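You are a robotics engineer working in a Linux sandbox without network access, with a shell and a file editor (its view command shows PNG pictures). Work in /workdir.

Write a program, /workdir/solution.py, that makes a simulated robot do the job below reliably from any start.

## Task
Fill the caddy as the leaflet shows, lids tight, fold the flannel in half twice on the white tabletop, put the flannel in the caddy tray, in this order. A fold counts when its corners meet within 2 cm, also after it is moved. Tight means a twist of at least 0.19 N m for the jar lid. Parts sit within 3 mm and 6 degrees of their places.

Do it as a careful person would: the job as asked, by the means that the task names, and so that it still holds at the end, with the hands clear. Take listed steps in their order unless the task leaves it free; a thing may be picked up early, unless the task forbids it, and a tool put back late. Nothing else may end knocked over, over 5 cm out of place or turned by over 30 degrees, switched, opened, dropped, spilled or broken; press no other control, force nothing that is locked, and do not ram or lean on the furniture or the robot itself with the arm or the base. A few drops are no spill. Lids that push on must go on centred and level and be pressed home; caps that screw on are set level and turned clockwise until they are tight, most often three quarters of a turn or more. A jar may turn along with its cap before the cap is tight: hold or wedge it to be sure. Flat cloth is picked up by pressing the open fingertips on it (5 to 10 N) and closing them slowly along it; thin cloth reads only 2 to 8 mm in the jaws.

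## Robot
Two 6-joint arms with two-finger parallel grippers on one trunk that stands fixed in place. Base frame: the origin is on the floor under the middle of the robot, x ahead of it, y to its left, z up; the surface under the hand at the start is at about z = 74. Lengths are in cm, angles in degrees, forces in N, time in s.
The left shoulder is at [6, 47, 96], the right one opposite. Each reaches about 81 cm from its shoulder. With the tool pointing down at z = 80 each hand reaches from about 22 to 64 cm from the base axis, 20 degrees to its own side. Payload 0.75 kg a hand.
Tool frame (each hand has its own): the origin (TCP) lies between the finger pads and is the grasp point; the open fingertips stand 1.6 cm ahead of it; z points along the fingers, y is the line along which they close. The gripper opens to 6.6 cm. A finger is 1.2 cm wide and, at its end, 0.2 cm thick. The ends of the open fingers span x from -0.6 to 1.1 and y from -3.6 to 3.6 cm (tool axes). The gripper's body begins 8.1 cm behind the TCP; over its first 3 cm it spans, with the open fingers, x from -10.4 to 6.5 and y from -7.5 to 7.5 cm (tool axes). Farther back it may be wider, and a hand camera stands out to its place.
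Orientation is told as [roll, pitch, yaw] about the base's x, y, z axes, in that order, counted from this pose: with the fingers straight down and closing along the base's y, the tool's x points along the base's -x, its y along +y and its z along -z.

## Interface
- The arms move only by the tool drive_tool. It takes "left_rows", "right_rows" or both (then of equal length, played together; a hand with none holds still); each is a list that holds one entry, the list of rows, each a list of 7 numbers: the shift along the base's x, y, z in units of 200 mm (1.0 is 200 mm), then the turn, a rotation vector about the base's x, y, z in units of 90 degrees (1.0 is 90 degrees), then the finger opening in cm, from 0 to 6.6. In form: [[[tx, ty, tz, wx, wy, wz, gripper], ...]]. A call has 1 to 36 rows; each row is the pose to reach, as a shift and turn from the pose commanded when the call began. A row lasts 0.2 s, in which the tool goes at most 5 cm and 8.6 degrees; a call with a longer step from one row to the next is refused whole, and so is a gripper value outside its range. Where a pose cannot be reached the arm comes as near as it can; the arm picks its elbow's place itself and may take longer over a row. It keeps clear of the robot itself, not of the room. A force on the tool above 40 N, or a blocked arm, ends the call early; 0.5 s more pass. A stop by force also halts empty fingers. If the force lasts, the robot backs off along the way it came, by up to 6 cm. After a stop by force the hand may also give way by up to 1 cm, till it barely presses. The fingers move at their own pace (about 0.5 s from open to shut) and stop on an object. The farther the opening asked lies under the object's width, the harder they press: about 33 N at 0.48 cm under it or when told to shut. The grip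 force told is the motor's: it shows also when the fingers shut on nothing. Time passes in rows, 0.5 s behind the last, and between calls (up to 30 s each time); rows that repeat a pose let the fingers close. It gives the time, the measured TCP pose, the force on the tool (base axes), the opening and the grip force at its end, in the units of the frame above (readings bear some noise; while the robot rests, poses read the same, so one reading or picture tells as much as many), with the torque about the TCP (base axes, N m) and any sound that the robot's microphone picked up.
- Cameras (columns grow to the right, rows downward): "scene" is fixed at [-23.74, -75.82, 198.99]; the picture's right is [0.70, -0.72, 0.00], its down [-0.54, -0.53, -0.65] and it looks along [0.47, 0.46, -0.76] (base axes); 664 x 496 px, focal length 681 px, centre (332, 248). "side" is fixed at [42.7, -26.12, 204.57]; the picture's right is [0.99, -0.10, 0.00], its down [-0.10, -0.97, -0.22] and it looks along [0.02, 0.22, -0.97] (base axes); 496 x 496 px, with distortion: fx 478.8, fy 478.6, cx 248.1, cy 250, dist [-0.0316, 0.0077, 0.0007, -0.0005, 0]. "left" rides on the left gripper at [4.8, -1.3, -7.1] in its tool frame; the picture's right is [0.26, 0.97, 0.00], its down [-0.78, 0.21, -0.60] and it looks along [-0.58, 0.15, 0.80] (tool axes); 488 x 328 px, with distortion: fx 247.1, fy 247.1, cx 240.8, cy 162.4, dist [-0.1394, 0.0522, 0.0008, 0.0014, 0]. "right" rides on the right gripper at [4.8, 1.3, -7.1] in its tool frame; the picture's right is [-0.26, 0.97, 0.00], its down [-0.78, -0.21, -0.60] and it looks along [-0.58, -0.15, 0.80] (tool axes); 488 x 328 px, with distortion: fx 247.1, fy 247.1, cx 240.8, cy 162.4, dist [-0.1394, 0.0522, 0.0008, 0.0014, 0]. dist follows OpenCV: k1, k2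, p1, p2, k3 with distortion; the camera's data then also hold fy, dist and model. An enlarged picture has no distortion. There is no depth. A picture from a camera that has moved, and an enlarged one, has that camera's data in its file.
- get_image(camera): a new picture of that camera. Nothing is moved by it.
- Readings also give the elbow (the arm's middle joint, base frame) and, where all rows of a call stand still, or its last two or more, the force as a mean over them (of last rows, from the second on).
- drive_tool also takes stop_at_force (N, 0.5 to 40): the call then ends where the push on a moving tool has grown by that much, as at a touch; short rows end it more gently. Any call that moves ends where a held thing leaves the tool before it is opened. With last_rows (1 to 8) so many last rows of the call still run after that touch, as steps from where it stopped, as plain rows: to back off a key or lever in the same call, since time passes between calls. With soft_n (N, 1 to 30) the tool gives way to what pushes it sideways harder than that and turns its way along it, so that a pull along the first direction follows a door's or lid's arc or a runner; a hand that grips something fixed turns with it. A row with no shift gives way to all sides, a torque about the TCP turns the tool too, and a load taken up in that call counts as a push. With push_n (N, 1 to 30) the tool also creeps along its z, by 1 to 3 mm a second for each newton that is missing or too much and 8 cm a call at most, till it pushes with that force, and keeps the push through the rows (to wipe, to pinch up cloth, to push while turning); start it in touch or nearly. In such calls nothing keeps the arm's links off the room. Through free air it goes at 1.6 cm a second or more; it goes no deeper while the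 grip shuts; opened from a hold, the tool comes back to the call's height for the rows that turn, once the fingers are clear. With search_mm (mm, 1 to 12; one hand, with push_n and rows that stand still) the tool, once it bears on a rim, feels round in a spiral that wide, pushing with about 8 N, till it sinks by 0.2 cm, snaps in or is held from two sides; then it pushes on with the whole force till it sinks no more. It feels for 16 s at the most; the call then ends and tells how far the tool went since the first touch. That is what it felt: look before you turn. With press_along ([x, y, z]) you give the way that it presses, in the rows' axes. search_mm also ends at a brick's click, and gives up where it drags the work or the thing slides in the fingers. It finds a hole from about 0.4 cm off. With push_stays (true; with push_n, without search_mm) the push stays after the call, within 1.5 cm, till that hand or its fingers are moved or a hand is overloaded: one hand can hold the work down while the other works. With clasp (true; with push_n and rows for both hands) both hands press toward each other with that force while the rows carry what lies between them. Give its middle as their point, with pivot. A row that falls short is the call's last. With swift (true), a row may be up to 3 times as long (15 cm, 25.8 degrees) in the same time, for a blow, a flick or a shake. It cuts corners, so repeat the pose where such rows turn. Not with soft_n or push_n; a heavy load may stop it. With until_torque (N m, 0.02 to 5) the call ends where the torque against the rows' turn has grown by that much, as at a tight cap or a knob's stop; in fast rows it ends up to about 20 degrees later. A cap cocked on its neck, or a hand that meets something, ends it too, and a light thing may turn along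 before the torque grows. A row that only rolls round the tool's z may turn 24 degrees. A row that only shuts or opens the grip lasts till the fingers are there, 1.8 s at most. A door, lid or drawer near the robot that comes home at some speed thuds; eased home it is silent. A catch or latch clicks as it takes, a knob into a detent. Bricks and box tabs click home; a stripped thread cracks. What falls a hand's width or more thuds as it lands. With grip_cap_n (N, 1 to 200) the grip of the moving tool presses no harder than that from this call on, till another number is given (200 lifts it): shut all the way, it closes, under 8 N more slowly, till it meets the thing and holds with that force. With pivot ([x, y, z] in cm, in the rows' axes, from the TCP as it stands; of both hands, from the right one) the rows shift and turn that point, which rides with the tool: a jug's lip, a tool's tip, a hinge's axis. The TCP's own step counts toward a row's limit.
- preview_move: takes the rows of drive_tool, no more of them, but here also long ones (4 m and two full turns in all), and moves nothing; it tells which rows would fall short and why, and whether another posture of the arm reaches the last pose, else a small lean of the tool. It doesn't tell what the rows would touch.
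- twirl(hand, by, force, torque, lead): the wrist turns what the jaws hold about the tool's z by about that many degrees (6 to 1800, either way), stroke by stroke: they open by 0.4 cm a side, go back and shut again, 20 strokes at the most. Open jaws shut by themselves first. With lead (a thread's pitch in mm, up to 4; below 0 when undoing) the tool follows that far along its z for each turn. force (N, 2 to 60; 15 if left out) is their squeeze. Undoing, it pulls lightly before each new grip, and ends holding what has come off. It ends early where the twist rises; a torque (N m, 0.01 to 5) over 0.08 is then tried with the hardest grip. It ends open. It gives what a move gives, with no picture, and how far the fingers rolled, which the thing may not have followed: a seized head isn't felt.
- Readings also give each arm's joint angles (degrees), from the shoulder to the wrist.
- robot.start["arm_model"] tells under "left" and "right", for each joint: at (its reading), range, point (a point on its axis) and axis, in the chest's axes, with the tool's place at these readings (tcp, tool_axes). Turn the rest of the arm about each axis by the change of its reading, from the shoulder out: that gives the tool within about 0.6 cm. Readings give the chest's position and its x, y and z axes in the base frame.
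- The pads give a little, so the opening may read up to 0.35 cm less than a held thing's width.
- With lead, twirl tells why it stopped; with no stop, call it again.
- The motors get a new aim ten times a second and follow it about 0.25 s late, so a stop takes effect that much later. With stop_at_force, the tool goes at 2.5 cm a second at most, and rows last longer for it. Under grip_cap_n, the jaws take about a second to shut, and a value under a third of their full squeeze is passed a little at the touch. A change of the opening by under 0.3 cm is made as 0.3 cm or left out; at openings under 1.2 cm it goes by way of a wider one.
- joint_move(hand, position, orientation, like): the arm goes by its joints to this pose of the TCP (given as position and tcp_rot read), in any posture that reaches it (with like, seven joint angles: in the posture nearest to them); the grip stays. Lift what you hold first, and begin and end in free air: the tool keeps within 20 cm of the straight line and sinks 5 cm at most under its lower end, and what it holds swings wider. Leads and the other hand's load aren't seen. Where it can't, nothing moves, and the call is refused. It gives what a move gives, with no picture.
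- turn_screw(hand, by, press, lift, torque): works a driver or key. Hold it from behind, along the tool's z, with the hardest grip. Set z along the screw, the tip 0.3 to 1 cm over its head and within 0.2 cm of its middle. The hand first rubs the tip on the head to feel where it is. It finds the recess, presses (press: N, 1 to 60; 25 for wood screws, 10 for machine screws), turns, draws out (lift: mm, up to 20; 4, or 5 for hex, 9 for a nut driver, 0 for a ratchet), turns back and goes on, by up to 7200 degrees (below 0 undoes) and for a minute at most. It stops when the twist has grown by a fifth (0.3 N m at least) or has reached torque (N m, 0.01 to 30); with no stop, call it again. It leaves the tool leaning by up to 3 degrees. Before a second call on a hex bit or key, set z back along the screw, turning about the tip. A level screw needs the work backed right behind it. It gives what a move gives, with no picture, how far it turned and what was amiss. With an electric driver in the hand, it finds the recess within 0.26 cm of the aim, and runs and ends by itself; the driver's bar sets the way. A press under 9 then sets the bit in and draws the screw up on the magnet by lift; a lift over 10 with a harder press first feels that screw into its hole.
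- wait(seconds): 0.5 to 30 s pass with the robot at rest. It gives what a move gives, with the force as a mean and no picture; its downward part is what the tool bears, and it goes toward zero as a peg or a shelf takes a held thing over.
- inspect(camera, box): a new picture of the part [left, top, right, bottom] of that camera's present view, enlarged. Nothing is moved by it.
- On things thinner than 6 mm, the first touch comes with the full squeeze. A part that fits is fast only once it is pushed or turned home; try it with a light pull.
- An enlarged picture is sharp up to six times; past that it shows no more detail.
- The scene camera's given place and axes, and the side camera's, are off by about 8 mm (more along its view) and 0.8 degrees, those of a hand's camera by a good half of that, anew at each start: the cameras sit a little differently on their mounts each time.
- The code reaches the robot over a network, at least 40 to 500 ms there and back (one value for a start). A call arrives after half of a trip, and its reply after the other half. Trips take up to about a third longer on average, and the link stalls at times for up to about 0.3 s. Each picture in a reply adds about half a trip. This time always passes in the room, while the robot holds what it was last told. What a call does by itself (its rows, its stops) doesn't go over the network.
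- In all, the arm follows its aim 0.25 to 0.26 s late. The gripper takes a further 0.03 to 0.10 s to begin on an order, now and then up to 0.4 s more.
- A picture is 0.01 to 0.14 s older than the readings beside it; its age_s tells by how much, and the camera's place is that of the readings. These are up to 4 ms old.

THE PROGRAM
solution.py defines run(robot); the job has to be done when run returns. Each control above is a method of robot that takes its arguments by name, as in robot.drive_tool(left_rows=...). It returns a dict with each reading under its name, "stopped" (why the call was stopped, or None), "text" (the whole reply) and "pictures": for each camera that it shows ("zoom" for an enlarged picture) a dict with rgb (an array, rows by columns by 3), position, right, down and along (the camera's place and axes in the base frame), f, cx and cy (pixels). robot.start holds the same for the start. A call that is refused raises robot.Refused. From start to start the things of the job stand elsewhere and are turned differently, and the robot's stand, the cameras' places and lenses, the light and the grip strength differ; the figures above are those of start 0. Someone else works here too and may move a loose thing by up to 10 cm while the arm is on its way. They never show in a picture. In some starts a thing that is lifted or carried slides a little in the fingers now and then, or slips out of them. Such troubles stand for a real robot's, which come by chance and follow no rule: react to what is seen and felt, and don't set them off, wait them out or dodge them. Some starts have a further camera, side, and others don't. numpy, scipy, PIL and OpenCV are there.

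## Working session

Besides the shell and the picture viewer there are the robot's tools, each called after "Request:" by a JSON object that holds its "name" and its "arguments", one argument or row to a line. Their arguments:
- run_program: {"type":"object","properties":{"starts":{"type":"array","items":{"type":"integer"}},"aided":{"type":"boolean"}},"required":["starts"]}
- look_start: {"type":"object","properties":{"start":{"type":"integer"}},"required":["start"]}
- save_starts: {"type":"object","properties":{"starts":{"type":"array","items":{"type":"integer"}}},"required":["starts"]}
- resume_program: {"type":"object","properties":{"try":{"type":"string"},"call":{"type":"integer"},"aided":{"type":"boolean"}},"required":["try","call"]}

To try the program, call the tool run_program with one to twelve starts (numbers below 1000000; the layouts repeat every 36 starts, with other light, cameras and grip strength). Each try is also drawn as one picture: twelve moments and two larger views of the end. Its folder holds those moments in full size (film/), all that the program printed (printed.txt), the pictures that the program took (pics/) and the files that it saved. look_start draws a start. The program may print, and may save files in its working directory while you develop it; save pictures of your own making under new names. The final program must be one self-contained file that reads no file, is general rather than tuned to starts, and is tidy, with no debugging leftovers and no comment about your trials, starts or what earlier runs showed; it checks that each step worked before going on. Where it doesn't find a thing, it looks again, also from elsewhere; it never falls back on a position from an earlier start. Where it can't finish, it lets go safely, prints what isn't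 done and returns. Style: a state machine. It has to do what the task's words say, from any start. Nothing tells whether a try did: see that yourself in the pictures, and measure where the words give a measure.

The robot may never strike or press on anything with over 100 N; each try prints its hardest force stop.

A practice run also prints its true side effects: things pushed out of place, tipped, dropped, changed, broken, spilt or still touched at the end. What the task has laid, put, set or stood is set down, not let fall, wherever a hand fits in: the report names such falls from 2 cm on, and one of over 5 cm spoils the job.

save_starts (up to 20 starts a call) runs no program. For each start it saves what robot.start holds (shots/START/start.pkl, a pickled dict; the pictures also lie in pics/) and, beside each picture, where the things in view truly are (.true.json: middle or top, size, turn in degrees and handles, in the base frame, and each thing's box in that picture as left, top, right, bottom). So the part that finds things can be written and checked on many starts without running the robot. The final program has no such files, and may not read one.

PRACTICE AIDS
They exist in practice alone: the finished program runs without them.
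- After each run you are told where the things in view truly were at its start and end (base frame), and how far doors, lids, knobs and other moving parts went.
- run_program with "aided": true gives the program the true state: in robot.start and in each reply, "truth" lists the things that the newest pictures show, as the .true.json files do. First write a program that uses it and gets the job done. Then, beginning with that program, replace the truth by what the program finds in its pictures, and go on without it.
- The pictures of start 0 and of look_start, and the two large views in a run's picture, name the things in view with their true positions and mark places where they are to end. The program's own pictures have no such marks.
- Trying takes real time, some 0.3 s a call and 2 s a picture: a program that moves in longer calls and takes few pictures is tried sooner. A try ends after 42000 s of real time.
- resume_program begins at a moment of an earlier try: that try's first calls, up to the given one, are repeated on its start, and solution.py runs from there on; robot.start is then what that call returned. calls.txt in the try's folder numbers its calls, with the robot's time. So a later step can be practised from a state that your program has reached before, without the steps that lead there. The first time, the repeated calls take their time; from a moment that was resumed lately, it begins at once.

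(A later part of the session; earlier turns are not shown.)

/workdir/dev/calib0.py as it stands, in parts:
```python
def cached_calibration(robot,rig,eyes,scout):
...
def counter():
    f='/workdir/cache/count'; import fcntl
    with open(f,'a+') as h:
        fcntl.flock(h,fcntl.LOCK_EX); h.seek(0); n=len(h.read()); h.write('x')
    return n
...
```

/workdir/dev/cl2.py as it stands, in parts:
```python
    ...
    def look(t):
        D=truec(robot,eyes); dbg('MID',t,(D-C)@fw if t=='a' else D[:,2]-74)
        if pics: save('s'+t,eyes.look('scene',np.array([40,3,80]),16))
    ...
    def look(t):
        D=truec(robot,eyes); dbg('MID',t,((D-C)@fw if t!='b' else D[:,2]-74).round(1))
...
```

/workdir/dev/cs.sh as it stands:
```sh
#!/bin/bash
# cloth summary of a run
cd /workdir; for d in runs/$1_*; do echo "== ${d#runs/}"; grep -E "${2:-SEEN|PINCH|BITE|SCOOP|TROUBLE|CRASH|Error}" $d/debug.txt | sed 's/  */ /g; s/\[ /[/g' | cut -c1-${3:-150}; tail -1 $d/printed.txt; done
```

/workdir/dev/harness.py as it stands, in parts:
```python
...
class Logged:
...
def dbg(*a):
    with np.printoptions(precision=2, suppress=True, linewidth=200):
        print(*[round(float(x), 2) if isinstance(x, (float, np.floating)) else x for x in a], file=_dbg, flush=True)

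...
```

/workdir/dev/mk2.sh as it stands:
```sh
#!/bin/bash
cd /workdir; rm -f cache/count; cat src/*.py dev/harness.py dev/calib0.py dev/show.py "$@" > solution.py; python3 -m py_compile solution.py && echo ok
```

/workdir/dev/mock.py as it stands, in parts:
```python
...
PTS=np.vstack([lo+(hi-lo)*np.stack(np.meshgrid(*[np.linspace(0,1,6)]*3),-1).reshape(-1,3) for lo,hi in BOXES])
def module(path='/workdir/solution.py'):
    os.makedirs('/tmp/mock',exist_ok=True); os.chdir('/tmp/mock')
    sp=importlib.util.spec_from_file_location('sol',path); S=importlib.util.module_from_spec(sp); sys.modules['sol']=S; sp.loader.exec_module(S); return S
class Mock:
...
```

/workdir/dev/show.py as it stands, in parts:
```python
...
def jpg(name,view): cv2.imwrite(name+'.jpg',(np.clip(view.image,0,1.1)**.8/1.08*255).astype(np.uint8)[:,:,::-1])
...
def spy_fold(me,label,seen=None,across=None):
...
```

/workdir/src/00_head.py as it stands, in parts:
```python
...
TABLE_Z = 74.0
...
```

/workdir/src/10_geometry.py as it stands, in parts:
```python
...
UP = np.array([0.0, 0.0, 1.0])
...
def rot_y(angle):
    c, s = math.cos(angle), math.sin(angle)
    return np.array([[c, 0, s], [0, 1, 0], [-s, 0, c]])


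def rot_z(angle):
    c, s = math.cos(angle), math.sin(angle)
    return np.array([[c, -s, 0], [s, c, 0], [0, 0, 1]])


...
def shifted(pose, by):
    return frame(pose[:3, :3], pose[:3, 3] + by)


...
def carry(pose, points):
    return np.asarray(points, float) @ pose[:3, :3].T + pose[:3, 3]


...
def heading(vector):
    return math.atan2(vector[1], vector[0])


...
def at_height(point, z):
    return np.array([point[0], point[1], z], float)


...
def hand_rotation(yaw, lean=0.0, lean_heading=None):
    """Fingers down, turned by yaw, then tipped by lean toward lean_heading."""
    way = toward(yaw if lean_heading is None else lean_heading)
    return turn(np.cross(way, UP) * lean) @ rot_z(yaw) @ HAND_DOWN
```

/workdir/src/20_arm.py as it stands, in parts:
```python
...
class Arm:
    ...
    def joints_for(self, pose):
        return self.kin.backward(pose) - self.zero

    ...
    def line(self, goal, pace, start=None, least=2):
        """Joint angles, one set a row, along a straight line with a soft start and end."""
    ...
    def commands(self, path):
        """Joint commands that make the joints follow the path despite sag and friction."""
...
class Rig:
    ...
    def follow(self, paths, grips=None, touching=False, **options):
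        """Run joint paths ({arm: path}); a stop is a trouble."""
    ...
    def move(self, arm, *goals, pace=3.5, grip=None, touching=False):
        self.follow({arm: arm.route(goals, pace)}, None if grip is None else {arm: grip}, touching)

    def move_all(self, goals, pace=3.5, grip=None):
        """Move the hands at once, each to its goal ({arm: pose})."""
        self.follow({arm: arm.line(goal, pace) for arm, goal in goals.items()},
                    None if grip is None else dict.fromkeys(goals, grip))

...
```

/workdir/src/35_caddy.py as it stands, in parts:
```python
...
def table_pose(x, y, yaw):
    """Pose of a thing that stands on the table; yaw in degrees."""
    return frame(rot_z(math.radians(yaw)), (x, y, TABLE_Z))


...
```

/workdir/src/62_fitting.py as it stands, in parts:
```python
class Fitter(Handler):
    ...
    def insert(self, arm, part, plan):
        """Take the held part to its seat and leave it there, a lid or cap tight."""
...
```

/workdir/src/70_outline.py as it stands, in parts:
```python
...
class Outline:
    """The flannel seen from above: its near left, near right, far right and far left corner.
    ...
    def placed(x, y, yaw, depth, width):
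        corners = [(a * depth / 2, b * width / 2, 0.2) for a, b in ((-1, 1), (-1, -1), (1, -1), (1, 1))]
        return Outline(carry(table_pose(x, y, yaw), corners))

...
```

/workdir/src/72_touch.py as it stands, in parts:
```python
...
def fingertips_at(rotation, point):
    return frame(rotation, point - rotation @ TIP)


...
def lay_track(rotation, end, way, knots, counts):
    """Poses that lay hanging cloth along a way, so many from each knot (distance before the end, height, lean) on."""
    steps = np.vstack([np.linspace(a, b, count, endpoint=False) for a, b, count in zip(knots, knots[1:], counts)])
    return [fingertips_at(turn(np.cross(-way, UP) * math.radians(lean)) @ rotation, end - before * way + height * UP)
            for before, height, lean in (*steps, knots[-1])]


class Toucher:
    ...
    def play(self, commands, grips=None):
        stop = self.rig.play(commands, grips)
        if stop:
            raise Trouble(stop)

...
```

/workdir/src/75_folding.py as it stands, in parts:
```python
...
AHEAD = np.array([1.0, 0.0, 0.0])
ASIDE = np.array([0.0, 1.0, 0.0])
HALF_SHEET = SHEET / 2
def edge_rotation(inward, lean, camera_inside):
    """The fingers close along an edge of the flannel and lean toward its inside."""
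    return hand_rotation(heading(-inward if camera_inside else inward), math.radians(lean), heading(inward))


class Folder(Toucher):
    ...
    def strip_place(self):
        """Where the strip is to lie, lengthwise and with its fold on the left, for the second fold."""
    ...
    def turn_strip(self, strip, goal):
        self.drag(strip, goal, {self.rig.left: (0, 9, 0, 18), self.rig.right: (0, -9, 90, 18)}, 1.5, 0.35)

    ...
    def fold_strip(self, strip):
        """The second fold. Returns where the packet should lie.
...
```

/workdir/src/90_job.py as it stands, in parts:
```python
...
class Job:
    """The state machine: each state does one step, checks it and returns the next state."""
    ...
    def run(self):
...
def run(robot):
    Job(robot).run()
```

```bash
cd /workdir && grep -n -A3 '^FINGER' src/*.py; cat dev/mock.py | head -60; cat dev/row.sh dev/pm.sh; cat src/40_eyes.py | head -60
```

```text
src/40_eyes.py:4:FINGER = np.array([(1.6, -0.6, 0.62, 0.25), (-3.2, -1.0, 1.65, 2.4), (-4.3, -1.5, 2.2, 3.4), (-6.4, -1.5, 2.2, 4.2)])
src/40_eyes.py-5-
src/40_eyes.py-6-
src/40_eyes.py-7-def finger_points(width):
"""kinematics-only stand-in for the robot: catches reach and row errors offline"""
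import sys,os,math,numpy as np,importlib.util
sys.path.insert(0,'/workdir/dev'); import common
from scipy.spatial.transform import Rotation as Ro
BOXES=np.array([[[-10.4,-3,-13],[0,3,-8.1]],[[-2.5,-7.5,-11.5],[2.5,7.5,-8.1]],[[0,-3.5,-11],[6.8,3.5,-6.3]],[[-2,-5,-8.1],[2,5,-3]],[[-3.5,-3.5,-20],[3.5,3.5,-11]]])
PTS=np.vstack([lo+(hi-lo)*np.stack(np.meshgrid(*[np.linspace(0,1,6)]*3),-1).reshape(-1,3) for lo,hi in BOXES])
def module(path='/workdir/solution.py'):
    os.makedirs('/tmp/mock',exist_ok=True); os.chdir('/tmp/mock')
    sp=importlib.util.spec_from_file_location('sol',path); S=importlib.util.module_from_spec(sp); sys.modules['sol']=S; sp.loader.exec_module(S); return S
class Mock:
    class Refused(Exception): pass
    def __init__(self,S,n=33):
        self.S=S; self.start=common.start(n); self.rig=S.Rig(self); self.P={a.side:a.pose for a in self.rig.arms}; self.g={'left':6.6,'right':6.6}; self.worst={}
    def reply(self,text=''):
        r={'stopped':None,'text':text,'pictures':{}}
        for s,P in self.P.items():
            r[s+'_position']=list(P[:3,3]); r[s+'_tcp_rot']=list(Ro.from_matrix(P[:3,:3]@self.S.HAND_DOWN.T).as_euler('xyz',degrees=True)); r[s+'_grip_width']=self.g[s]; r[s+'_contact_force']=[0,0,0]; r[s+'_moment']=[0,0,0]
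        return r
    def drive_tool(self,**kw):
        S=self.S
        tr={a.side:[self.P[a.side]] for a in self.rig.arms}
        for a in self.rig.arms:
            rows=kw.get(a.side+'_rows')
            if not rows: continue
            base=self.P[a.side]
            for r in rows[0]:
                P=S.frame(S.turn(np.array(r[3:6])*math.pi/2)@base[:3,:3],base[:3,3]+20*np.array(r[:3])); q=a.kin.backward(P)
                tr[a.side].append(P)
                if np.any(q<a.kin.low) or np.any(q>a.kin.high) or q[2]<math.radians(34): print('REACH',a.side,P[:3,3].round(1),np.degrees(q).round())
            self.P[a.side]=P; self.g[a.side]=r[6]
        worst=9
        for k in range(max(map(len,tr.values()))):
            A,B=(t[min(k,len(t)-1)] for t in tr.values())
            for P,Q in ((A,B),(B,A)):
                p=S.carry(S.inverse(P)@Q,PTS); d=min(np.linalg.norm(np.maximum(np.maximum(lo-p,p-hi),0),axis=1).min() for lo,hi in BOXES)
                if d<worst: worst,where=d,(A[:3,3].round(1),B[:3,3].round(1))
        if worst<.8: print('HANDS',round(worst,1),where)
        return self.reply()
#!/bin/bash
# usage: row.sh RUN height cols names...
cd /workdir; r=$1; h=$2; c=$3; shift 3; python3 - <<P
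import glob,cv2,numpy as np,os
ims=[]
for d in sorted(glob.glob('runs/${r}_*')):
    for n in "$*".split():
        im=cv2.imread(f"{d}/{n}.jpg") if os.path.exists(f"{d}/{n}.jpg") else None; H=$h; W=H*4//3
        im=np.zeros((H,W,3),np.uint8) if im is None else cv2.resize(im,(W,H),interpolation=cv2.INTER_AREA)
        cv2.putText(im,d.split("start")[1]+' '+n,(3,14),0,.5,(0,200,255),1); ims.append(im)
while len(ims)%$c: ims.append(ims[0]*0)
cv2.imwrite('view/m.png',np.vstack([np.hstack(ims[i:i+$c]) for i in range(0,len(ims),$c)]))
P
#!/bin/bash
# usage: pm.sh height cols file...   (files relative to runs/)
cd /workdir; h=$1; c=$2; shift 2; python3 - <<P
import glob,cv2,numpy as np
ims=[]
for n in "$*".split():
    for f in sorted(glob.glob('runs/'+n)):
        im=cv2.imread(f); H=$h; W=H*7//5; s=min(H/im.shape[0],W/im.shape[1]); im=cv2.resize(im,None,fx=s,fy=s,interpolation=cv2.INTER_AREA); o=np.zeros((H,W,3),np.uint8); o[:im.shape[0],:im.shape[1]]=im[:H,:W]
        cv2.putText(o,f.split('start')[1].replace('pics/','')[:-4],(3,14),0,.5,(0,200,255),1); ims.append(o)
while len(ims)%$c: ims.append(ims[0]*0)
cv2.imwrite('view/m.png',np.vstack([np.hstack(ims[i:i+$c]) for i in range(0,len(ims),$c)]))
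P
# ---------------------------------------------------------------- cameras and calibration

# Sections of a finger from its tip backward: z, lowest and highest x, thickness along y (tool axes).
FINGER = np.array([(1.6, -0.6, 0.62, 0.25), (-3.2, -1.0, 1.65, 2.4), (-4.3, -1.5, 2.2, 3.4), (-6.4, -1.5, 2.2, 4.2)])


def finger_points(width):
    """Corners of the fingers' convex pieces, in the tool frame."""
    return [np.array([(x, side * (width / 2 + y), z) for z, low, high, thick in FINGER[k:k + 2]
                      for x in (low, high) for y in (0, thick)])
            for side in (-1, 1) for k in range(len(FINGER) - 1)]


Sighting = namedtuple("Sighting", "camera q relative weight")


class Eyes:
    """Takes pictures, and keeps arms, cameras and caddy in one common frame."""

    ARM_SPREAD = np.array([1.2, 0.5, 0.5, 2.5, 2.5, 2.5, 0.35, 0.35, 0.4, 0.35, 0.35, 0.35])

    def __init__(self, rig):
        self.rig = rig
        pictures = rig.robot.start["pictures"]
        self.arms = {arm.side: arm for arm in rig.arms}
        self.lenses = {name: View(picture, given_pose(picture), np.ones(3)) for name, picture in pictures.items()}
        self.white = {name: white_of(picture["rgb"]) for name, picture in pictures.items()}
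        self.fixed = {name: given_pose(pictures[name]) for name in pictures if name not in self.arms}
        self.errors = np.zeros(24)
        self.sightings = []
        self.caddy = None

    def camera_pose(self, camera):
        arm = self.arms.get(camera)
        return arm.pose @ arm.mount if arm else self.fixed[camera]

    def look(self, camera, at=None, radius=0.0):
        """A new picture; given a point and a radius, enlarged to show that ball."""
        box = None if at is None else self.box(camera, at, radius)
        if box:
            picture = self.rig.robot.inspect(camera=camera, box=box)["pictures"]["zoom"]
        else:
            picture = self.rig.robot.get_image(camera=camera)["pictures"][camera]
        arm = self.arms.get(camera)
        if arm:
            arm.q = arm.kin.backward(given_pose(picture) @ inverse(arm.given_mount))
        view = View(picture, self.camera_pose(camera), self.white[camera])
        if arm:
            for finger in finger_points(arm.width):
                view.hide(carry(arm.pose, finger))
        return view

    def box(self, camera, at, radius):
        lens = self.lenses[camera]
        local = carry(inverse(self.camera_pose(camera)), at)
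        half = max(lens.focal[0] * radius / max(local[2], 1.0), lens.size[1] / 12)
        if half > 0.45 * lens.size[1]:
            return None
        middle = np.clip(lens.image_of(local), half, lens.size - half)
        return [int(v) for v in (*(middle - half), *(middle + half))]
```

```bash
cd /workdir && cat > dev/f3.py <<'E'
def zoom(me,name,cam='scene',r=15):
    L,R=me.rig.arms
    if getattr(me.rig.robot,'truth',None) is not None and hasattr(me.rig.robot,'n'): jpg(name,me.eyes.look(cam,(L.tip+R.tip)/2-3*UP,r) if cam=='scene' else me.eyes.look(cam))
def drive(raw,patch,stop=True):
    robot=Logged(raw); job=Job(robot); cached_calibration(robot,job.rig,job.eyes,job.scout); job.calibrated=True; job.to_do=[]; job.TRIES=2; F=job.folder
    tag=patch(F,counter()); fs=F.fold_strip
    def fold(strip):
        job.TRIES=0; dbg('VAR',tag); return fs(strip)
    F.fold_strip=fold; job.give_up=lambda:None
    if stop: job.stow=lambda:None
    job.run()
def hook_pose(point,across,slope,roll=0.0,depth=0.0,width=6.6):
    way=-across; rotation=hand_rotation(heading(way)-math.pi/2,math.radians(90-slope),heading(way)); sign=np.sign(rotation[2,1])
    rotation=rotation@rot_z(-math.radians(roll))
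    return fingertips_at(rotation,point+depth*rotation[:,2]+width/2*sign*rotation[:,1])
E
cat > dev/exp71.py <<'E'
def use_hook(F,H=8.3,e=2.5,off=0.0,roll=75):
    rig=F.rig; L,R=rig.arms
    F.tent_pose=lambda foot,across: fingertips_at(edge_rotation(across,14,True),foot+0.5*across+H*UP)
    def bite(foot,across,stroke):
        foot=foot+(.3+off)*AHEAD; at=lambda d,z:hook_pose(foot+d*across+z*UP,across,32)
        rig.move(R,at(13,9),at(13,1.2),pace=2.5); zoom(F,'c1','right'); rig.move(R,at(12.5,.8),pace=.7); rig.move(R,at(8.3,.8),pace=.5); zoom(F,'c2','right'); spy_fold(F,'b'); return True
    def lay(across):
        p=L.tip; A=[];B=[]; c0=carry(R.pose,[0,0,1.6]); side=((c0-p)@AHEAD)*AHEAD
        for t in np.linspace(0,1,25):
            tip=at_height(p,np.interp(t,[0,.3,1],[p[2],p[2]+.5,TABLE_Z+16])); lean=14+21*t; s=math.radians(np.interp(t,[0,.3,1],[38,24,0]))
            apex=tip+2.3*(math.sin(math.radians(14*(1-t)))*across+UP)
            A.append(fingertips_at(edge_rotation(across,lean,True),tip)); B.append(hook_pose(apex+side+11.85*(math.cos(s)*across-math.sin(s)*UP)-.2*UP,across,32-12*t,0,e))
        rig.follow({L:[L.joints_for(q) for q in A],R:[R.joints_for(q) for q in B]}); spy_fold(F,'hang'); zoom(F,'c3','right'); zoom(F,'c4')
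        y=p[1]+1.5; end=np.array([30,y,TABLE_Z+.25]); N=(3,7,6,5,1)
        TL=lay_track(edge_rotation(-ASIDE,35,True),end,-AHEAD,[(20,13,20),(17.5,11,20),(10,9,20),(4,5.5,10),(1,.5,0),(0,.5,0)],N)
        K=np.array([(19.2,15,20,20),(16.7,13,20,30),(9.2,11,22,.7*roll),(3.4,7.5,30,roll),(-.2,3.0,40,roll),(-1.2,2.7,42,roll)])
        S=np.vstack([np.linspace(a,b,n,endpoint=False) for a,b,n in zip(K,K[1:],N)]+[K[-1]])
        TR=[hook_pose(end+b*AHEAD+h*UP-11.85*ASIDE,-ASIDE,sl,ro,e) for b,h,sl,ro in S]; T={L:TL,R:TR}
        rig.move_all({a:shifted(t[0],3*UP) for a,t in T.items()},1.5)
        rig.follow({a:a.line(t[0],1.5)+[a.joints_for(q) for q in t] for a,t in T.items()}); zoom(F,'c5','right'); spy_fold(F,'hang')
        rig.move(R,shifted(R.pose,-4.5*ASIDE+1*UP),pace=.7); zoom(F,'c6','right'); rig.move(R,shifted(R.pose,8*UP),pace=2)
        W=[1,2,3,4,5,6,6]; rig.play({L:L.commands([L.joints_for(shifted(TL[-1],w*(.1*UP-.35*AHEAD))) for w in W])},{L:W}); rig.move(L,shifted(L.pose,7*UP-1.5*AHEAD),pace=1.5)
        spy_fold(F,'end'); return Outline.placed(34.2,y-4.4,0,HALF_SHEET,HALF_SHEET)
    F.bite=bite; F.lay_strip=lay
def patch(F,k):
    if k%3==0: use_hook(F); return 'hook'
    off,roll=((-.4,0),(0,6))[k%3-1]; F.STROKES=F.STROKES[:1]; hr=F.holds_ridge; F.holds_ridge=lambda a:hr(a) or a.side=='right'
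    F.bite_pose=lambda foot,across,d,h: fingertips_at(rot_y(math.radians(-roll))@edge_rotation(-across,40,True),foot+off*AHEAD+d*across+h*UP)
    F.check_layers=lambda *a:None
    return 'off %.1f roll %d'%(off-.3,roll)
def main(raw): drive(raw,patch)
E
cat > dev/tq13.py <<'E'
import sys; sys.path.insert(0,'/workdir/dev')
from mock import *
S=module(); S.spy_fold=lambda *a:None; S.zoom=lambda *a:None
for k in range(int(sys.argv[1])):
    m=Mock(S); J=S.Job(m); J.eyes.caddy=S.table_pose(46.9,-31,70); F=J.folder; F.check_layers=lambda *a:None; F.holds_ridge=lambda a:True; F.look_down=lambda arm,o,side:o
    print(S.patch(F,k)); b=F.strip_place(); F.turn_strip(S.Outline.placed(35.7,1,0,14.85,29.7),b); low=[9]; drv=m.drive_tool
    def d(**kw):
        r=drv(**kw); low[0]=min(low[0],min(S.carry(P,PTS)[:,2].min() for P in m.P.values())-74); return r
    m.drive_tool=d; F.fold_strip(b); print(b.middle,'lowest body',low)
P=S.hook_pose(np.zeros(3),-S.ASIDE,32,60); print(P[:3].round(2)); print((S.rot_y(-.1)@np.array([-1,0,0])).round(2))
E
dev/mk2.sh dev/f3.py dev/exp71.py && python3 dev/tq13.py 3
```

```text
ok
hook
[39.5  3.5 74. ] lowest body [np.float64(1.5014111153675458)]
off -0.7 roll 0
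[39.5  3.5 74. ] lowest body [np.float64(1.7328423143305685)]
off -0.3 roll 6
[39.5  3.5 74. ] lowest body [np.float64(1.7328423143305685)]
[[-0.5  -0.87  0.   -2.86]
 [-0.46  0.26  0.85 -0.48]
 [-0.73  0.42 -0.53  2.25]]
[-1.   0.  -0.1]
```

Request:
{"name": "run_program", "arguments": {
  "starts": [33,105,141,177,213,249,285,321,357],
  "aided": true
}}

```text
start 33: the program ran to its end; ended at 189 s after 86 calls; force stops 0; side effects: none; picture: runs/093_start33/film.png
truly, at the start (base frame, cm): caddy middle [46.9, -31.0, 75.5], turned 70.0 degrees; soaking jar middle [32.6, 28.0, 76.8], turned -9.0 degrees; ring sieve middle [32.9, 40.0, 76.3], turned 20.0 degrees; silver wash bottle middle [48.6, 54.4, 78.5], turned 135.0 degrees; eye loupe middle [44.2, 34.2, 76.2], turned -122.0 degrees; ring brush middle [26.3, 32.2, 78.5], turned -59.0 degrees; jar lid middle [54.0, 41.6, 74.7], turned 42.0 degrees; bottle cap middle [50.0, 23.3, 75.0], turned -127.0 degrees; flannel middle [47.0, 6.3, 74.2], its own corners [[30.8, 19.1, 74.1], [33.7, -9.3, 74.3], [63.2, -6.6, 74.1], [60.5, 21.9, 74.1]], 97% lying open; white tabletop top [56.2, 7.5, 74.0], turned -90.0 degrees; caddy tray top [42.6, -29.5, 74.8], turned 70.0 degrees
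truly, at the end (base frame, cm): caddy middle [46.9, -31.0, 75.5], turned 70.0 degrees; soaking jar middle [30.7, 31.1, 76.8], turned 3.0 degrees; ring sieve middle [32.9, 40.0, 76.3], turned 20.0 degrees; silver wash bottle middle [48.6, 54.4, 78.5], turned 135.0 degrees; eye loupe middle [44.2, 34.2, 76.2], turned -122.0 degrees; ring brush middle [26.3, 32.2, 78.5], turned -59.0 degrees; jar lid middle [54.0, 41.6, 74.7], turned 42.0 degrees; bottle cap middle [50.0, 23.3, 75.0], turned -127.0 degrees; flannel middle [34.7, 5.3, 74.7], its own corners [[41.2, -2.4, 74.3], [43.4, 1.7, 75.1], [41.1, -1.7, 74.1], [41.0, -2.5, 74.4]], 26% lying open; white tabletop top [56.2, 7.5, 74.0], turned -90.0 degrees; caddy tray top [42.6, -29.5, 74.8], turned 70.0 degrees

start 105: the program ran to its end; ended at 176 s after 79 calls; force stops 0; side effects: soak jar is still touched; flannel is still touched; picture: runs/093_start105/film.png
truly, at the start (base frame, cm): caddy middle [46.9, -31.1, 75.5], turned 70.0 degrees; soaking jar middle [32.6, 27.9, 76.8], turned -9.0 degrees; ring sieve middle [32.9, 40.0, 76.3], turned 20.0 degrees; silver wash bottle middle [48.6, 54.3, 78.5], turned 135.0 degrees; eye loupe middle [44.2, 34.2, 76.2], turned -122.0 degrees; ring brush middle [26.3, 32.2, 78.5], turned -59.0 degrees; jar lid middle [54.0, 41.6, 74.7], turned 42.0 degrees; bottle cap middle [50.0, 23.3, 75.0], turned -127.0 degrees; flannel middle [47.0, 6.3, 74.2], its own corners [[30.8, 19.1, 74.1], [33.6, -9.3, 74.3], [63.2, -6.6, 74.1], [60.5, 21.9, 74.1]], 97% lying open; white tabletop top [56.2, 7.5, 74.0], turned -90.0 degrees; caddy tray top [42.6, -29.5, 74.8], turned 70.0 degrees
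truly, at the end (base frame, cm): caddy middle [46.9, -31.1, 75.5], turned 70.0 degrees; soaking jar middle [32.3, 27.9, 77.0], turned -10.0 degrees; ring sieve middle [32.9, 40.0, 76.3], turned 20.0 degrees; silver wash bottle middle [48.6, 54.3, 78.5], turned 135.0 degrees; eye loupe middle [44.2, 34.2, 76.2], turned -122.0 degrees; ring brush middle [26.3, 32.2, 78.5], turned -59.0 degrees; jar lid middle [54.0, 41.6, 74.7], turned 42.0 degrees; bottle cap middle [50.0, 23.3, 75.0], turned -127.0 degrees; flannel middle [35.1, 4.5, 74.9], its own corners [[39.2, -4.7, 74.1], [44.2, 1.6, 75.7], [42.9, -0.5, 74.2], [39.9, -4.6, 74.1]], 25% lying open; white tabletop top [56.2, 7.5, 74.0], turned -90.0 degrees; caddy tray top [42.6, -29.5, 74.8], turned 70.0 degrees
fold_twice: a hand is out of reach

start 141: the program ran to its end; ended at 232 s after 103 calls; force stops 0; side effects: none; picture: runs/093_start141/film.png
truly, at the start (base frame, cm): caddy middle [46.9, -31.1, 75.5], turned 70.0 degrees; soaking jar middle [32.6, 27.9, 76.8], turned -9.0 degrees; ring sieve middle [32.9, 40.0, 76.3], turned 20.0 degrees; silver wash bottle middle [48.6, 54.3, 78.5], turned 135.0 degrees; eye loupe middle [44.2, 34.2, 76.2], turned -122.0 degrees; ring brush middle [26.3, 32.2, 78.5], turned -59.0 degrees; jar lid middle [54.0, 41.6, 74.7], turned 42.0 degrees; bottle cap middle [50.0, 23.3, 75.0], turned -127.0 degrees; flannel middle [47.0, 6.3, 74.2], its own corners [[30.8, 19.1, 74.1], [33.6, -9.3, 74.3], [63.2, -6.6, 74.1], [60.5, 21.9, 74.1]], 97% lying open; white tabletop top [56.2, 7.5, 74.0], turned -90.0 degrees; caddy tray top [42.6, -29.5, 74.8], turned 70.0 degrees
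truly, at the end (base frame, cm): caddy middle [46.9, -31.1, 75.5], turned 70.0 degrees; soaking jar middle [31.3, 31.7, 76.8], turned 11.0 degrees; ring sieve middle [32.9, 40.0, 76.3], turned 20.0 degrees; silver wash bottle middle [48.6, 54.3, 78.5], turned 135.0 degrees; eye loupe middle [44.2, 34.2, 76.2], turned -122.0 degrees; ring brush middle [26.3, 32.2, 78.5], turned -59.0 degrees; jar lid middle [54.0, 41.6, 74.7], turned 42.0 degrees; bottle cap middle [50.0, 23.3, 75.0], turned -127.0 degrees; flannel middle [34.8, 4.2, 74.4], its own corners [[42.4, -2.6, 74.3], [41.9, -2.6, 74.2], [40.7, -3.3, 74.1], [42.5, -2.7, 74.5]], 27% lying open; white tabletop top [56.2, 7.5, 74.0], turned -90.0 degrees; caddy tray top [42.6, -29.5, 74.8], turned 70.0 degrees

start 177: the program ran to its end; ended at 209 s after 101 calls; force stops 0; side effects: none; picture: runs/093_start177/film.png
truly, at the start (base frame, cm): caddy middle [46.9, -31.1, 75.5], turned 70.0 degrees; soaking jar middle [32.6, 27.9, 76.8], turned -9.0 degrees; ring sieve middle [32.9, 40.0, 76.3], turned 20.0 degrees; silver wash bottle middle [48.6, 54.3, 78.5], turned 135.0 degrees; eye loupe middle [44.2, 34.2, 76.2], turned -122.0 degrees; ring brush middle [26.3, 32.2, 78.5], turned -59.0 degrees; jar lid middle [54.0, 41.6, 74.7], turned 42.0 degrees; bottle cap middle [50.0, 23.3, 75.0], turned -127.0 degrees; flannel middle [47.0, 6.3, 74.2], its own corners [[30.8, 19.1, 74.1], [33.6, -9.3, 74.3], [63.2, -6.6, 74.1], [60.5, 21.9, 74.1]], 97% lying open; white tabletop top [56.2, 7.5, 74.0], turned -90.0 degrees; caddy tray top [42.6, -29.5, 74.8], turned 70.0 degrees
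truly, at the end (base frame, cm): caddy middle [46.9, -31.1, 75.5], turned 70.0 degrees; soaking jar middle [29.0, 27.5, 76.6], turned -19.0 degrees; ring sieve middle [32.9, 40.0, 76.3], turned 20.0 degrees; silver wash bottle middle [48.6, 54.3, 78.5], turned 135.0 degrees; eye loupe middle [44.2, 34.2, 76.2], turned -122.0 degrees; ring brush middle [26.3, 32.2, 78.5], turned -59.0 degrees; jar lid middle [54.0, 41.6, 74.7], turned 42.0 degrees; bottle cap middle [50.0, 23.3, 75.0], turned -127.0 degrees; flannel middle [35.0, 5.6, 74.4], its own corners [[43.0, -0.9, 74.4], [42.8, -0.6, 74.2], [41.5, -1.2, 74.1], [42.8, -1.2, 74.5]], 26% lying open; white tabletop top [56.2, 7.5, 74.0], turned -90.0 degrees; caddy tray top [42.6, -29.5, 74.8], turned 70.0 degrees

start 213: the program ran to its end; ended at 203 s after 102 calls; force stops 0; side effects: flannel is still touched; picture: runs/093_start213/film.png
truly, at the start (base frame, cm): caddy middle [46.9, -31.0, 75.5], turned 70.0 degrees; soaking jar middle [32.6, 28.0, 76.8], turned -9.0 degrees; ring sieve middle [32.9, 40.0, 76.3], turned 20.0 degrees; silver wash bottle middle [48.6, 54.4, 78.5], turned 135.0 degrees; eye loupe middle [44.2, 34.2, 76.2], turned -122.0 degrees; ring brush middle [26.3, 32.2, 78.5], turned -59.0 degrees; jar lid middle [54.0, 41.6, 74.7], turned 42.0 degrees; bottle cap middle [50.0, 23.3, 75.0], turned -127.0 degrees; flannel middle [47.0, 6.3, 74.2], its own corners [[30.8, 19.1, 74.1], [33.7, -9.3, 74.3], [63.2, -6.6, 74.1], [60.5, 21.9, 74.1]], 97% lying open; white tabletop top [56.2, 7.5, 74.0], turned -90.0 degrees; caddy tray top [42.6, -29.5, 74.8], turned 70.0 degrees
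truly, at the end (base frame, cm): caddy middle [46.9, -31.0, 75.5], turned 70.0 degrees; soaking jar middle [32.6, 28.0, 76.8], turned -9.0 degrees; ring sieve middle [32.9, 40.0, 76.3], turned 20.0 degrees; silver wash bottle middle [48.6, 54.4, 78.5], turned 135.0 degrees; eye loupe middle [44.2, 34.2, 76.2], turned -122.0 degrees; ring brush middle [26.3, 32.2, 78.5], turned -59.0 degrees; jar lid middle [54.0, 41.6, 74.7], turned 42.0 degrees; bottle cap middle [50.0, 23.3, 75.0], turned -127.0 degrees; flannel middle [36.3, 6.1, 74.9], its own corners [[46.2, 7.9, 74.8], [46.0, 4.5, 74.8], [42.1, -2.8, 74.4], [44.7, 1.7, 74.1]], 27% lying open; white tabletop top [56.2, 7.5, 74.0], turned -90.0 degrees; caddy tray top [42.6, -29.5, 74.8], turned 70.0 degrees
fold_twice: a hand is out of reach

start 249: the program ran to its end; ended at 198 s after 105 calls; force stops 0; side effects: soak jar is still touched; flannel is still touched; picture: runs/093_start249/film.png
truly, at the start (base frame, cm): caddy middle [46.9, -31.0, 75.5], turned 70.0 degrees; soaking jar middle [32.6, 28.0, 76.8], turned -9.0 degrees; ring sieve middle [32.9, 40.0, 76.3], turned 20.0 degrees; silver wash bottle middle [48.6, 54.4, 78.5], turned 135.0 degrees; eye loupe middle [44.2, 34.2, 76.2], turned -122.0 degrees; ring brush middle [26.3, 32.2, 78.5], turned -59.0 degrees; jar lid middle [54.0, 41.6, 74.7], turned 42.0 degrees; bottle cap middle [50.0, 23.3, 75.0], turned -127.0 degrees; flannel middle [47.0, 6.3, 74.2], its own corners [[30.8, 19.1, 74.1], [33.7, -9.3, 74.3], [63.2, -6.6, 74.1], [60.5, 21.9, 74.1]], 97% lying open; white tabletop top [56.2, 7.5, 74.0], turned -90.0 degrees; caddy tray top [42.6, -29.5, 74.8], turned 70.0 degrees
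truly, at the end (base frame, cm): caddy middle [46.9, -31.0, 75.5], turned 70.0 degrees; soaking jar middle [32.3, 27.8, 77.0], turned -9.0 degrees; ring sieve middle [32.9, 40.0, 76.3], turned 20.0 degrees; silver wash bottle middle [48.6, 54.4, 78.5], turned 135.0 degrees; eye loupe middle [44.2, 34.2, 76.2], turned -122.0 degrees; ring brush middle [26.3, 32.2, 78.5], turned -59.0 degrees; jar lid middle [54.0, 41.6, 74.7], turned 42.0 degrees; bottle cap middle [50.0, 23.3, 75.0], turned -127.0 degrees; flannel middle [35.2, 5.4, 75.4], its own corners [[39.6, -3.1, 74.1], [44.3, 2.6, 74.7], [37.0, -0.1, 74.1], [41.1, -2.4, 74.1]], 22% lying open; white tabletop top [56.2, 7.5, 74.0], turned -90.0 degrees; caddy tray top [42.6, -29.5, 74.8], turned 70.0 degrees
fold_twice: a hand is out of reach

start 285: the program ran to its end; ended at 207 s after 106 calls; force stops 0; side effects: none; picture: runs/093_start285/film.png
truly, at the start (base frame, cm): caddy middle [46.9, -31.1, 75.5], turned 70.0 degrees; soaking jar middle [32.6, 27.9, 76.8], turned -9.0 degrees; ring sieve middle [32.9, 40.0, 76.3], turned 20.0 degrees; silver wash bottle middle [48.6, 54.3, 78.5], turned 135.0 degrees; eye loupe middle [44.2, 34.2, 76.2], turned -122.0 degrees; ring brush middle [26.3, 32.2, 78.5], turned -59.0 degrees; jar lid middle [54.0, 41.6, 74.7], turned 42.0 degrees; bottle cap middle [50.0, 23.3, 75.0], turned -127.0 degrees; flannel middle [47.0, 6.3, 74.2], its own corners [[30.8, 19.1, 74.1], [33.6, -9.3, 74.3], [63.2, -6.6, 74.1], [60.5, 21.9, 74.1]], 97% lying open; white tabletop top [56.2, 7.5, 74.0], turned -90.0 degrees; caddy tray top [42.6, -29.5, 74.8], turned 70.0 degrees
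truly, at the end (base frame, cm): caddy middle [46.9, -31.1, 75.5], turned 70.0 degrees; soaking jar middle [32.2, 33.2, 76.8], turned -2.0 degrees; ring sieve middle [32.9, 40.0, 76.3], turned 20.0 degrees; silver wash bottle middle [48.6, 54.3, 78.5], turned 135.0 degrees; eye loupe middle [44.2, 34.2, 76.2], turned -122.0 degrees; ring brush middle [26.3, 32.2, 78.5], turned -59.0 degrees; jar lid middle [54.0, 41.6, 74.7], turned 42.0 degrees; bottle cap middle [50.0, 23.3, 75.0], turned -127.0 degrees; flannel middle [34.8, 6.0, 74.7], its own corners [[41.2, -1.7, 74.1], [42.5, 2.4, 74.3], [40.7, -1.3, 74.1], [41.0, -1.9, 74.3]], 25% lying open; white tabletop top [56.2, 7.5, 74.0], turned -90.0 degrees; caddy tray top [42.6, -29.5, 74.8], turned 70.0 degrees

start 321: the program ran to its end; ended at 185 s after 86 calls; force stops 0; side effects: none; picture: runs/093_start321/film.png
truly, at the start (base frame, cm): caddy middle [46.9, -31.0, 75.5], turned 70.0 degrees; soaking jar middle [32.6, 28.0, 76.8], turned -9.0 degrees; ring sieve middle [32.9, 40.0, 76.3], turned 20.0 degrees; silver wash bottle middle [48.6, 54.4, 78.5], turned 135.0 degrees; eye loupe middle [44.2, 34.2, 76.2], turned -122.0 degrees; ring brush middle [26.3, 32.2, 78.5], turned -59.0 degrees; jar lid middle [54.0, 41.6, 74.7], turned 42.0 degrees; bottle cap middle [50.0, 23.3, 75.0], turned -127.0 degrees; flannel middle [47.0, 6.3, 74.2], its own corners [[30.8, 19.1, 74.1], [33.7, -9.3, 74.3], [63.2, -6.6, 74.1], [60.5, 21.9, 74.1]], 97% lying open; white tabletop top [56.2, 7.5, 74.0], turned -90.0 degrees; caddy tray top [42.6, -29.5, 74.8], turned 70.0 degrees
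truly, at the end (base frame, cm): caddy middle [46.9, -31.0, 75.5], turned 70.0 degrees; soaking jar middle [33.2, 29.9, 76.8], turned -12.0 degrees; ring sieve middle [32.9, 40.0, 76.3], turned 20.0 degrees; silver wash bottle middle [48.6, 54.4, 78.5], turned 135.0 degrees; eye loupe middle [44.2, 34.2, 76.2], turned -122.0 degrees; ring brush middle [26.3, 32.2, 78.5], turned -59.0 degrees; jar lid middle [54.0, 41.6, 74.7], turned 42.0 degrees; bottle cap middle [50.0, 23.3, 75.0], turned -127.0 degrees; flannel middle [34.0, 6.1, 74.4], its own corners [[42.4, 0.4, 74.3], [41.8, -0.1, 74.3], [41.0, -0.7, 74.1], [42.6, 0.3, 74.4]], 27% lying open; white tabletop top [56.2, 7.5, 74.0], turned -90.0 degrees; caddy tray top [42.6, -29.5, 74.8], turned 70.0 degrees

start 357: the program ran to its end; ended at 207 s after 108 calls; force stops 0; side effects: none; picture: runs/093_start357/film.png
truly, at the start (base frame, cm): caddy middle [46.9, -31.1, 75.5], turned 70.0 degrees; soaking jar middle [32.6, 27.9, 76.8], turned -9.0 degrees; ring sieve middle [32.9, 40.0, 76.3], turned 20.0 degrees; silver wash bottle middle [48.6, 54.3, 78.5], turned 135.0 degrees; eye loupe middle [44.2, 34.2, 76.2], turned -122.0 degrees; ring brush middle [26.3, 32.2, 78.5], turned -59.0 degrees; jar lid middle [54.0, 41.6, 74.7], turned 42.0 degrees; bottle cap middle [50.0, 23.3, 75.0], turned -127.0 degrees; flannel middle [47.0, 6.3, 74.2], its own corners [[30.8, 19.1, 74.1], [33.6, -9.3, 74.3], [63.2, -6.6, 74.1], [60.5, 21.9, 74.1]], 97% lying open; white tabletop top [56.2, 7.5, 74.0], turned -90.0 degrees; caddy tray top [42.6, -29.5, 74.8], turned 70.0 degrees; leaflet middle [77.1, -5.0, 87.3], turned -91.0 degrees
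truly, at the end (base frame, cm): caddy middle [46.9, -31.1, 75.5], turned 70.0 degrees; soaking jar middle [31.6, 31.4, 76.8], turned -12.0 degrees; ring sieve middle [32.9, 40.0, 76.3], turned 20.0 degrees; silver wash bottle middle [48.6, 54.3, 78.5], turned 135.0 degrees; eye loupe middle [44.2, 34.2, 76.2], turned -122.0 degrees; ring brush middle [26.3, 32.2, 78.5], turned -59.0 degrees; jar lid middle [54.0, 41.6, 74.7], turned 42.0 degrees; bottle cap middle [50.0, 23.3, 75.0], turned -127.0 degrees; flannel middle [35.1, 5.4, 74.4], its own corners [[43.2, -0.7, 74.4], [43.1, -0.4, 74.2], [42.1, -1.0, 74.1], [43.2, -0.9, 74.5]], 26% lying open; white tabletop top [56.2, 7.5, 74.0], turned -90.0 degrees; caddy tray top [42.6, -29.5, 74.8], turned 70.0 degrees
```

```bash
cd /workdir && dev/cs.sh 093 'VAR|F2|TROUBLE|CRASH' 360 | tr '\n' ' ' | sed 's/== /\n/g'; python3 - <<'E'
import glob,cv2,numpy as np,os
rows=[]
for d in sorted(glob.glob('/workdir/runs/093_*')):
    if os.path.exists(d+'/c1.jpg'): rows.append(np.hstack([cv2.resize(cv2.imread(f'{d}/c{k}.jpg'),(300,220)) if os.path.exists(f'{d}/c{k}.jpg') else np.zeros((220,300,3),np.uint8) for k in range(1,7)]))
cv2.imwrite('/workdir/view/m.png',np.vstack(rows))
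E
```

```text
093_start105 VAR hook F2 d 0.30 | land 0.12 len 30.8 | L 0.42 u 0.4 0.6 -0.7 -0.8 | T 0.42 u 3.6 3.9 -3.8 -4.0 | b 6.61 u 4.6 5.0 -4.2 -4.3 | hang z -2.4 -3.4 2.6 3.1 y 1.9 3.4 -2.7 -2.6 TROUBLE 76 fold_twice a hand is out of reach [(array([30.61, 9.51, 76.87]), 0.42), (array([26.62, -1.46, 77.65]), 6.61)] fold_twice: a hand is out of reach 
093_start141 VAR off -0.3 roll 6 F2 d 0.25 | land -0.01 len 30.8 | L 0.35 u 0.6 0.7 -0.6 -0.6 | T 0.35 u 4.3 4.5 -3.6 -3.7 | b 0.42 u 6.1 6.4 -5.9 -5.9 | hang z 0.6 -0.2 -0.1 -0.3 y -0.7 0.1 0.2 0.3 | END 1.94 x -1.2 0.0 0.6 0.5 y -0.5 0.2 0.1 0.2 
093_start177 VAR off -0.7 roll 0 F2 d 0.25 | land 0.10 len 30.8 | L 0.40 u 0.2 0.3 -1.1 -1.2 | T 0.40 u 2.7 2.8 -3.6 -3.7 | b 0.32 u 4.1 4.3 -5.0 -5.0 | hang z 0.3 -0.4 0.1 -0.2 y -0.2 0.1 -0.1 0.3 | END 1.56 x -1.0 0.3 0.3 0.5 y -0.2 0.4 -0.2 0.1 
093_start213 VAR hook F2 d 0.10 | land 0.23 len 30.6 | L 0.41 u 0.6 0.5 -0.7 -0.3 | T 0.38 u 5.4 5.3 -4.0 -3.7 | b 6.58 u 6.4 6.3 -4.1 -3.9 | hang z 1.2 -1.0 0.7 -1.0 y -2.6 0.5 0.2 1.8 TROUBLE 99 fold_twice a hand is out of reach [(array([30.46, 8.95, 76.74]), 0.36), (array([26.79, -2.33, 77.59]), 6.58)] fold_twice: a hand is out of reach 
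093_start249 VAR hook F2 d 0.30 | land 0.07 len 30.7 | L 0.36 u 0.2 0.3 -1.0 -1.0 | T 0.35 u 4.0 4.1 -4.7 -4.8 | b 6.60 u 4.8 5.0 -4.9 -5.0 | hang z -1.6 -3.3 2.1 2.9 y 1.0 3.9 -2.4 -2.4 TROUBLE 102 fold_twice a hand is out of reach [(array([30.64, 10.27, 77. ]), 0.35), (array([26.17, -0.5 , 77.58]), 6.6)] fold_twice: a hand is out of reach 
093_start285 VAR off -0.3 roll 6 F2 d 0.20 | land 0.09 len 30.7 | L 0.34 u 0.7 0.8 -0.8 -0.8 | T 0.34 u 3.0 3.2 -3.7 -3.6 | b 0.38 u 4.6 4.7 -6.0 -5.7 | hang z 0.3 -1.5 0.9 0.3 y -0.4 3.1 -1.4 -1.2 | END 4.55 x -0.6 1.1 -0.4 -0.1 y -0.7 3.0 -1.3 -1.1 
093_start321 VAR off -0.7 roll 0 F2 d 0.35 | land 0.28 len 30.2 | L 0.35 u 0.6 0.7 -0.7 -0.6 | T 0.35 u 3.3 3.5 -3.6 -3.6 | b 0.35 u 5.5 5.9 -5.0 -4.9 | hang z 0.6 -0.1 -0.2 -0.4 y -0.6 -0.1 0.2 0.4 | END 1.91 x -0.9 -0.1 0.7 0.5 y -0.7 -0.1 0.3 0.4 
093_start33 VAR off -0.3 roll 6 F2 d 0.10 | land -0.00 len 30.9 | L 0.35 u 0.7 0.8 -0.9 -1.0 | T 0.35 u 3.0 3.1 -3.7 -3.8 | b 0.34 u 4.4 4.6 -6.0 -5.9 | hang z 0.3 -1.8 1.0 0.3 y -0.4 3.2 -1.4 -1.2 | END 4.89 x -0.6 1.7 -0.7 -0.5 y -0.5 2.9 -1.3 -1.2 
093_start357 VAR off -0.7 roll 0 F2 d 0.35 | land 0.27 len 30.6 | L 0.41 u 0.3 0.4 -0.8 -0.8 | T 0.41 u 3.8 4.0 -3.9 -4.0 | b 0.40 u 5.4 6.1 -6.3 -6.2 | hang z 0.3 -0.2 0.1 -0.1 y -0.2 0.3 -0.0 0.1 | END 1.18 x -0.8 0.2 0.3 0.3 y -0.2 0.3 -0.2 0.1 
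```

View /workdir/view/m.png

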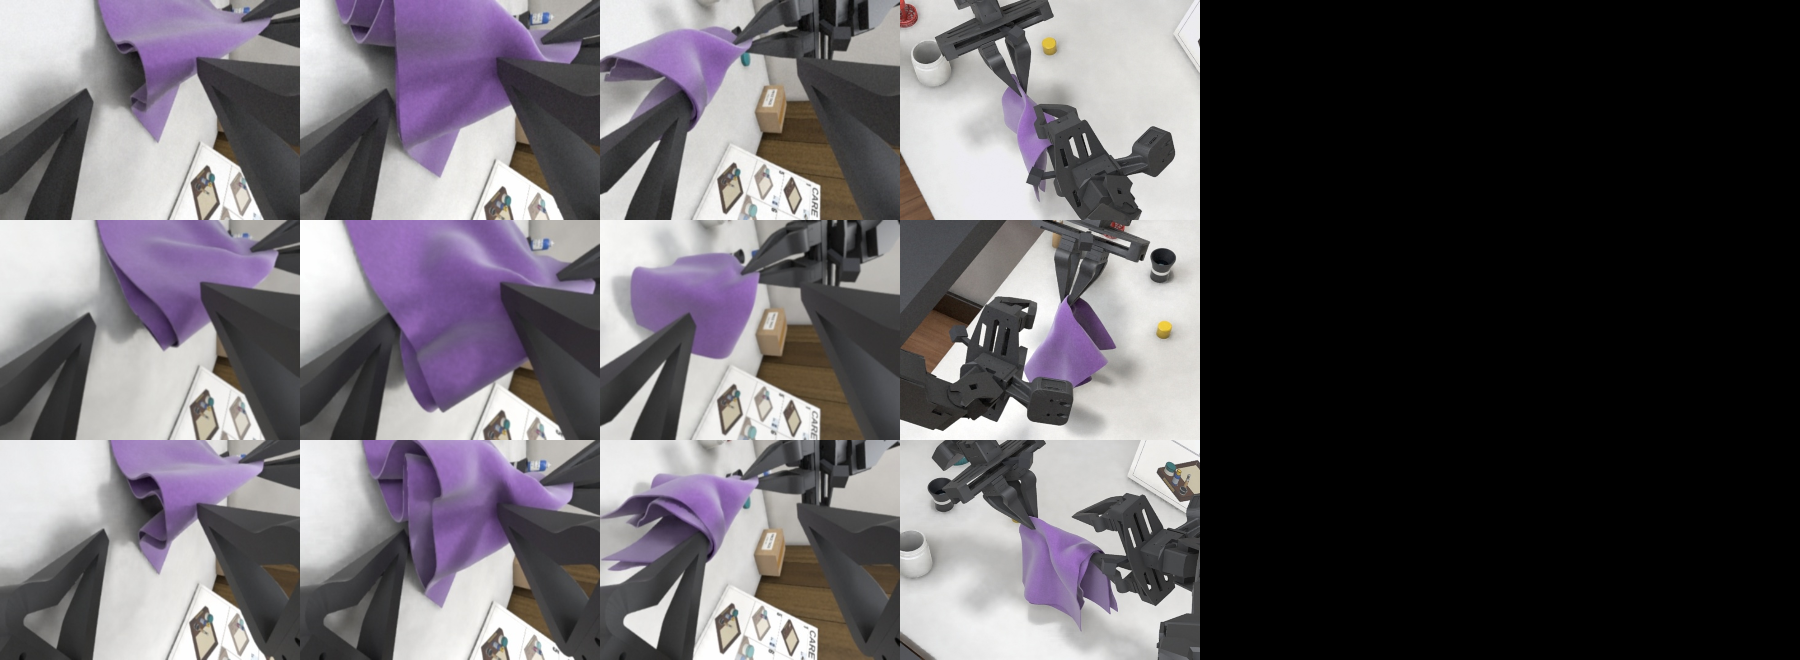

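```bash
cd /workdir
python3 - <<'E'
import glob,cv2,numpy as np,os
ims=[]
for s in (105,213,249):
    im=cv2.imread(f'/workdir/runs/093_start{s}/c1.jpg'); ims.append(cv2.resize(cv2.rotate(im[:260,110:],cv2.ROTATE_90_COUNTERCLOCKWISE),None,fx=1.4,fy=1.4))
top=np.hstack(ims)
ims=[]
for s in (33,141,105,285):
    im=cv2.imread(f'/workdir/runs/091_start{s}/c1.jpg'); ims.append(cv2.resize(im,(top.shape[1]//2,366)))
W=ims[0].shape[1]*2
cv2.imwrite('/workdir/view/m.png',np.vstack([top[:,:W],np.hstack(ims[:2]),np.hstack(ims[2:])]))
E
```

```text
(no output)
```

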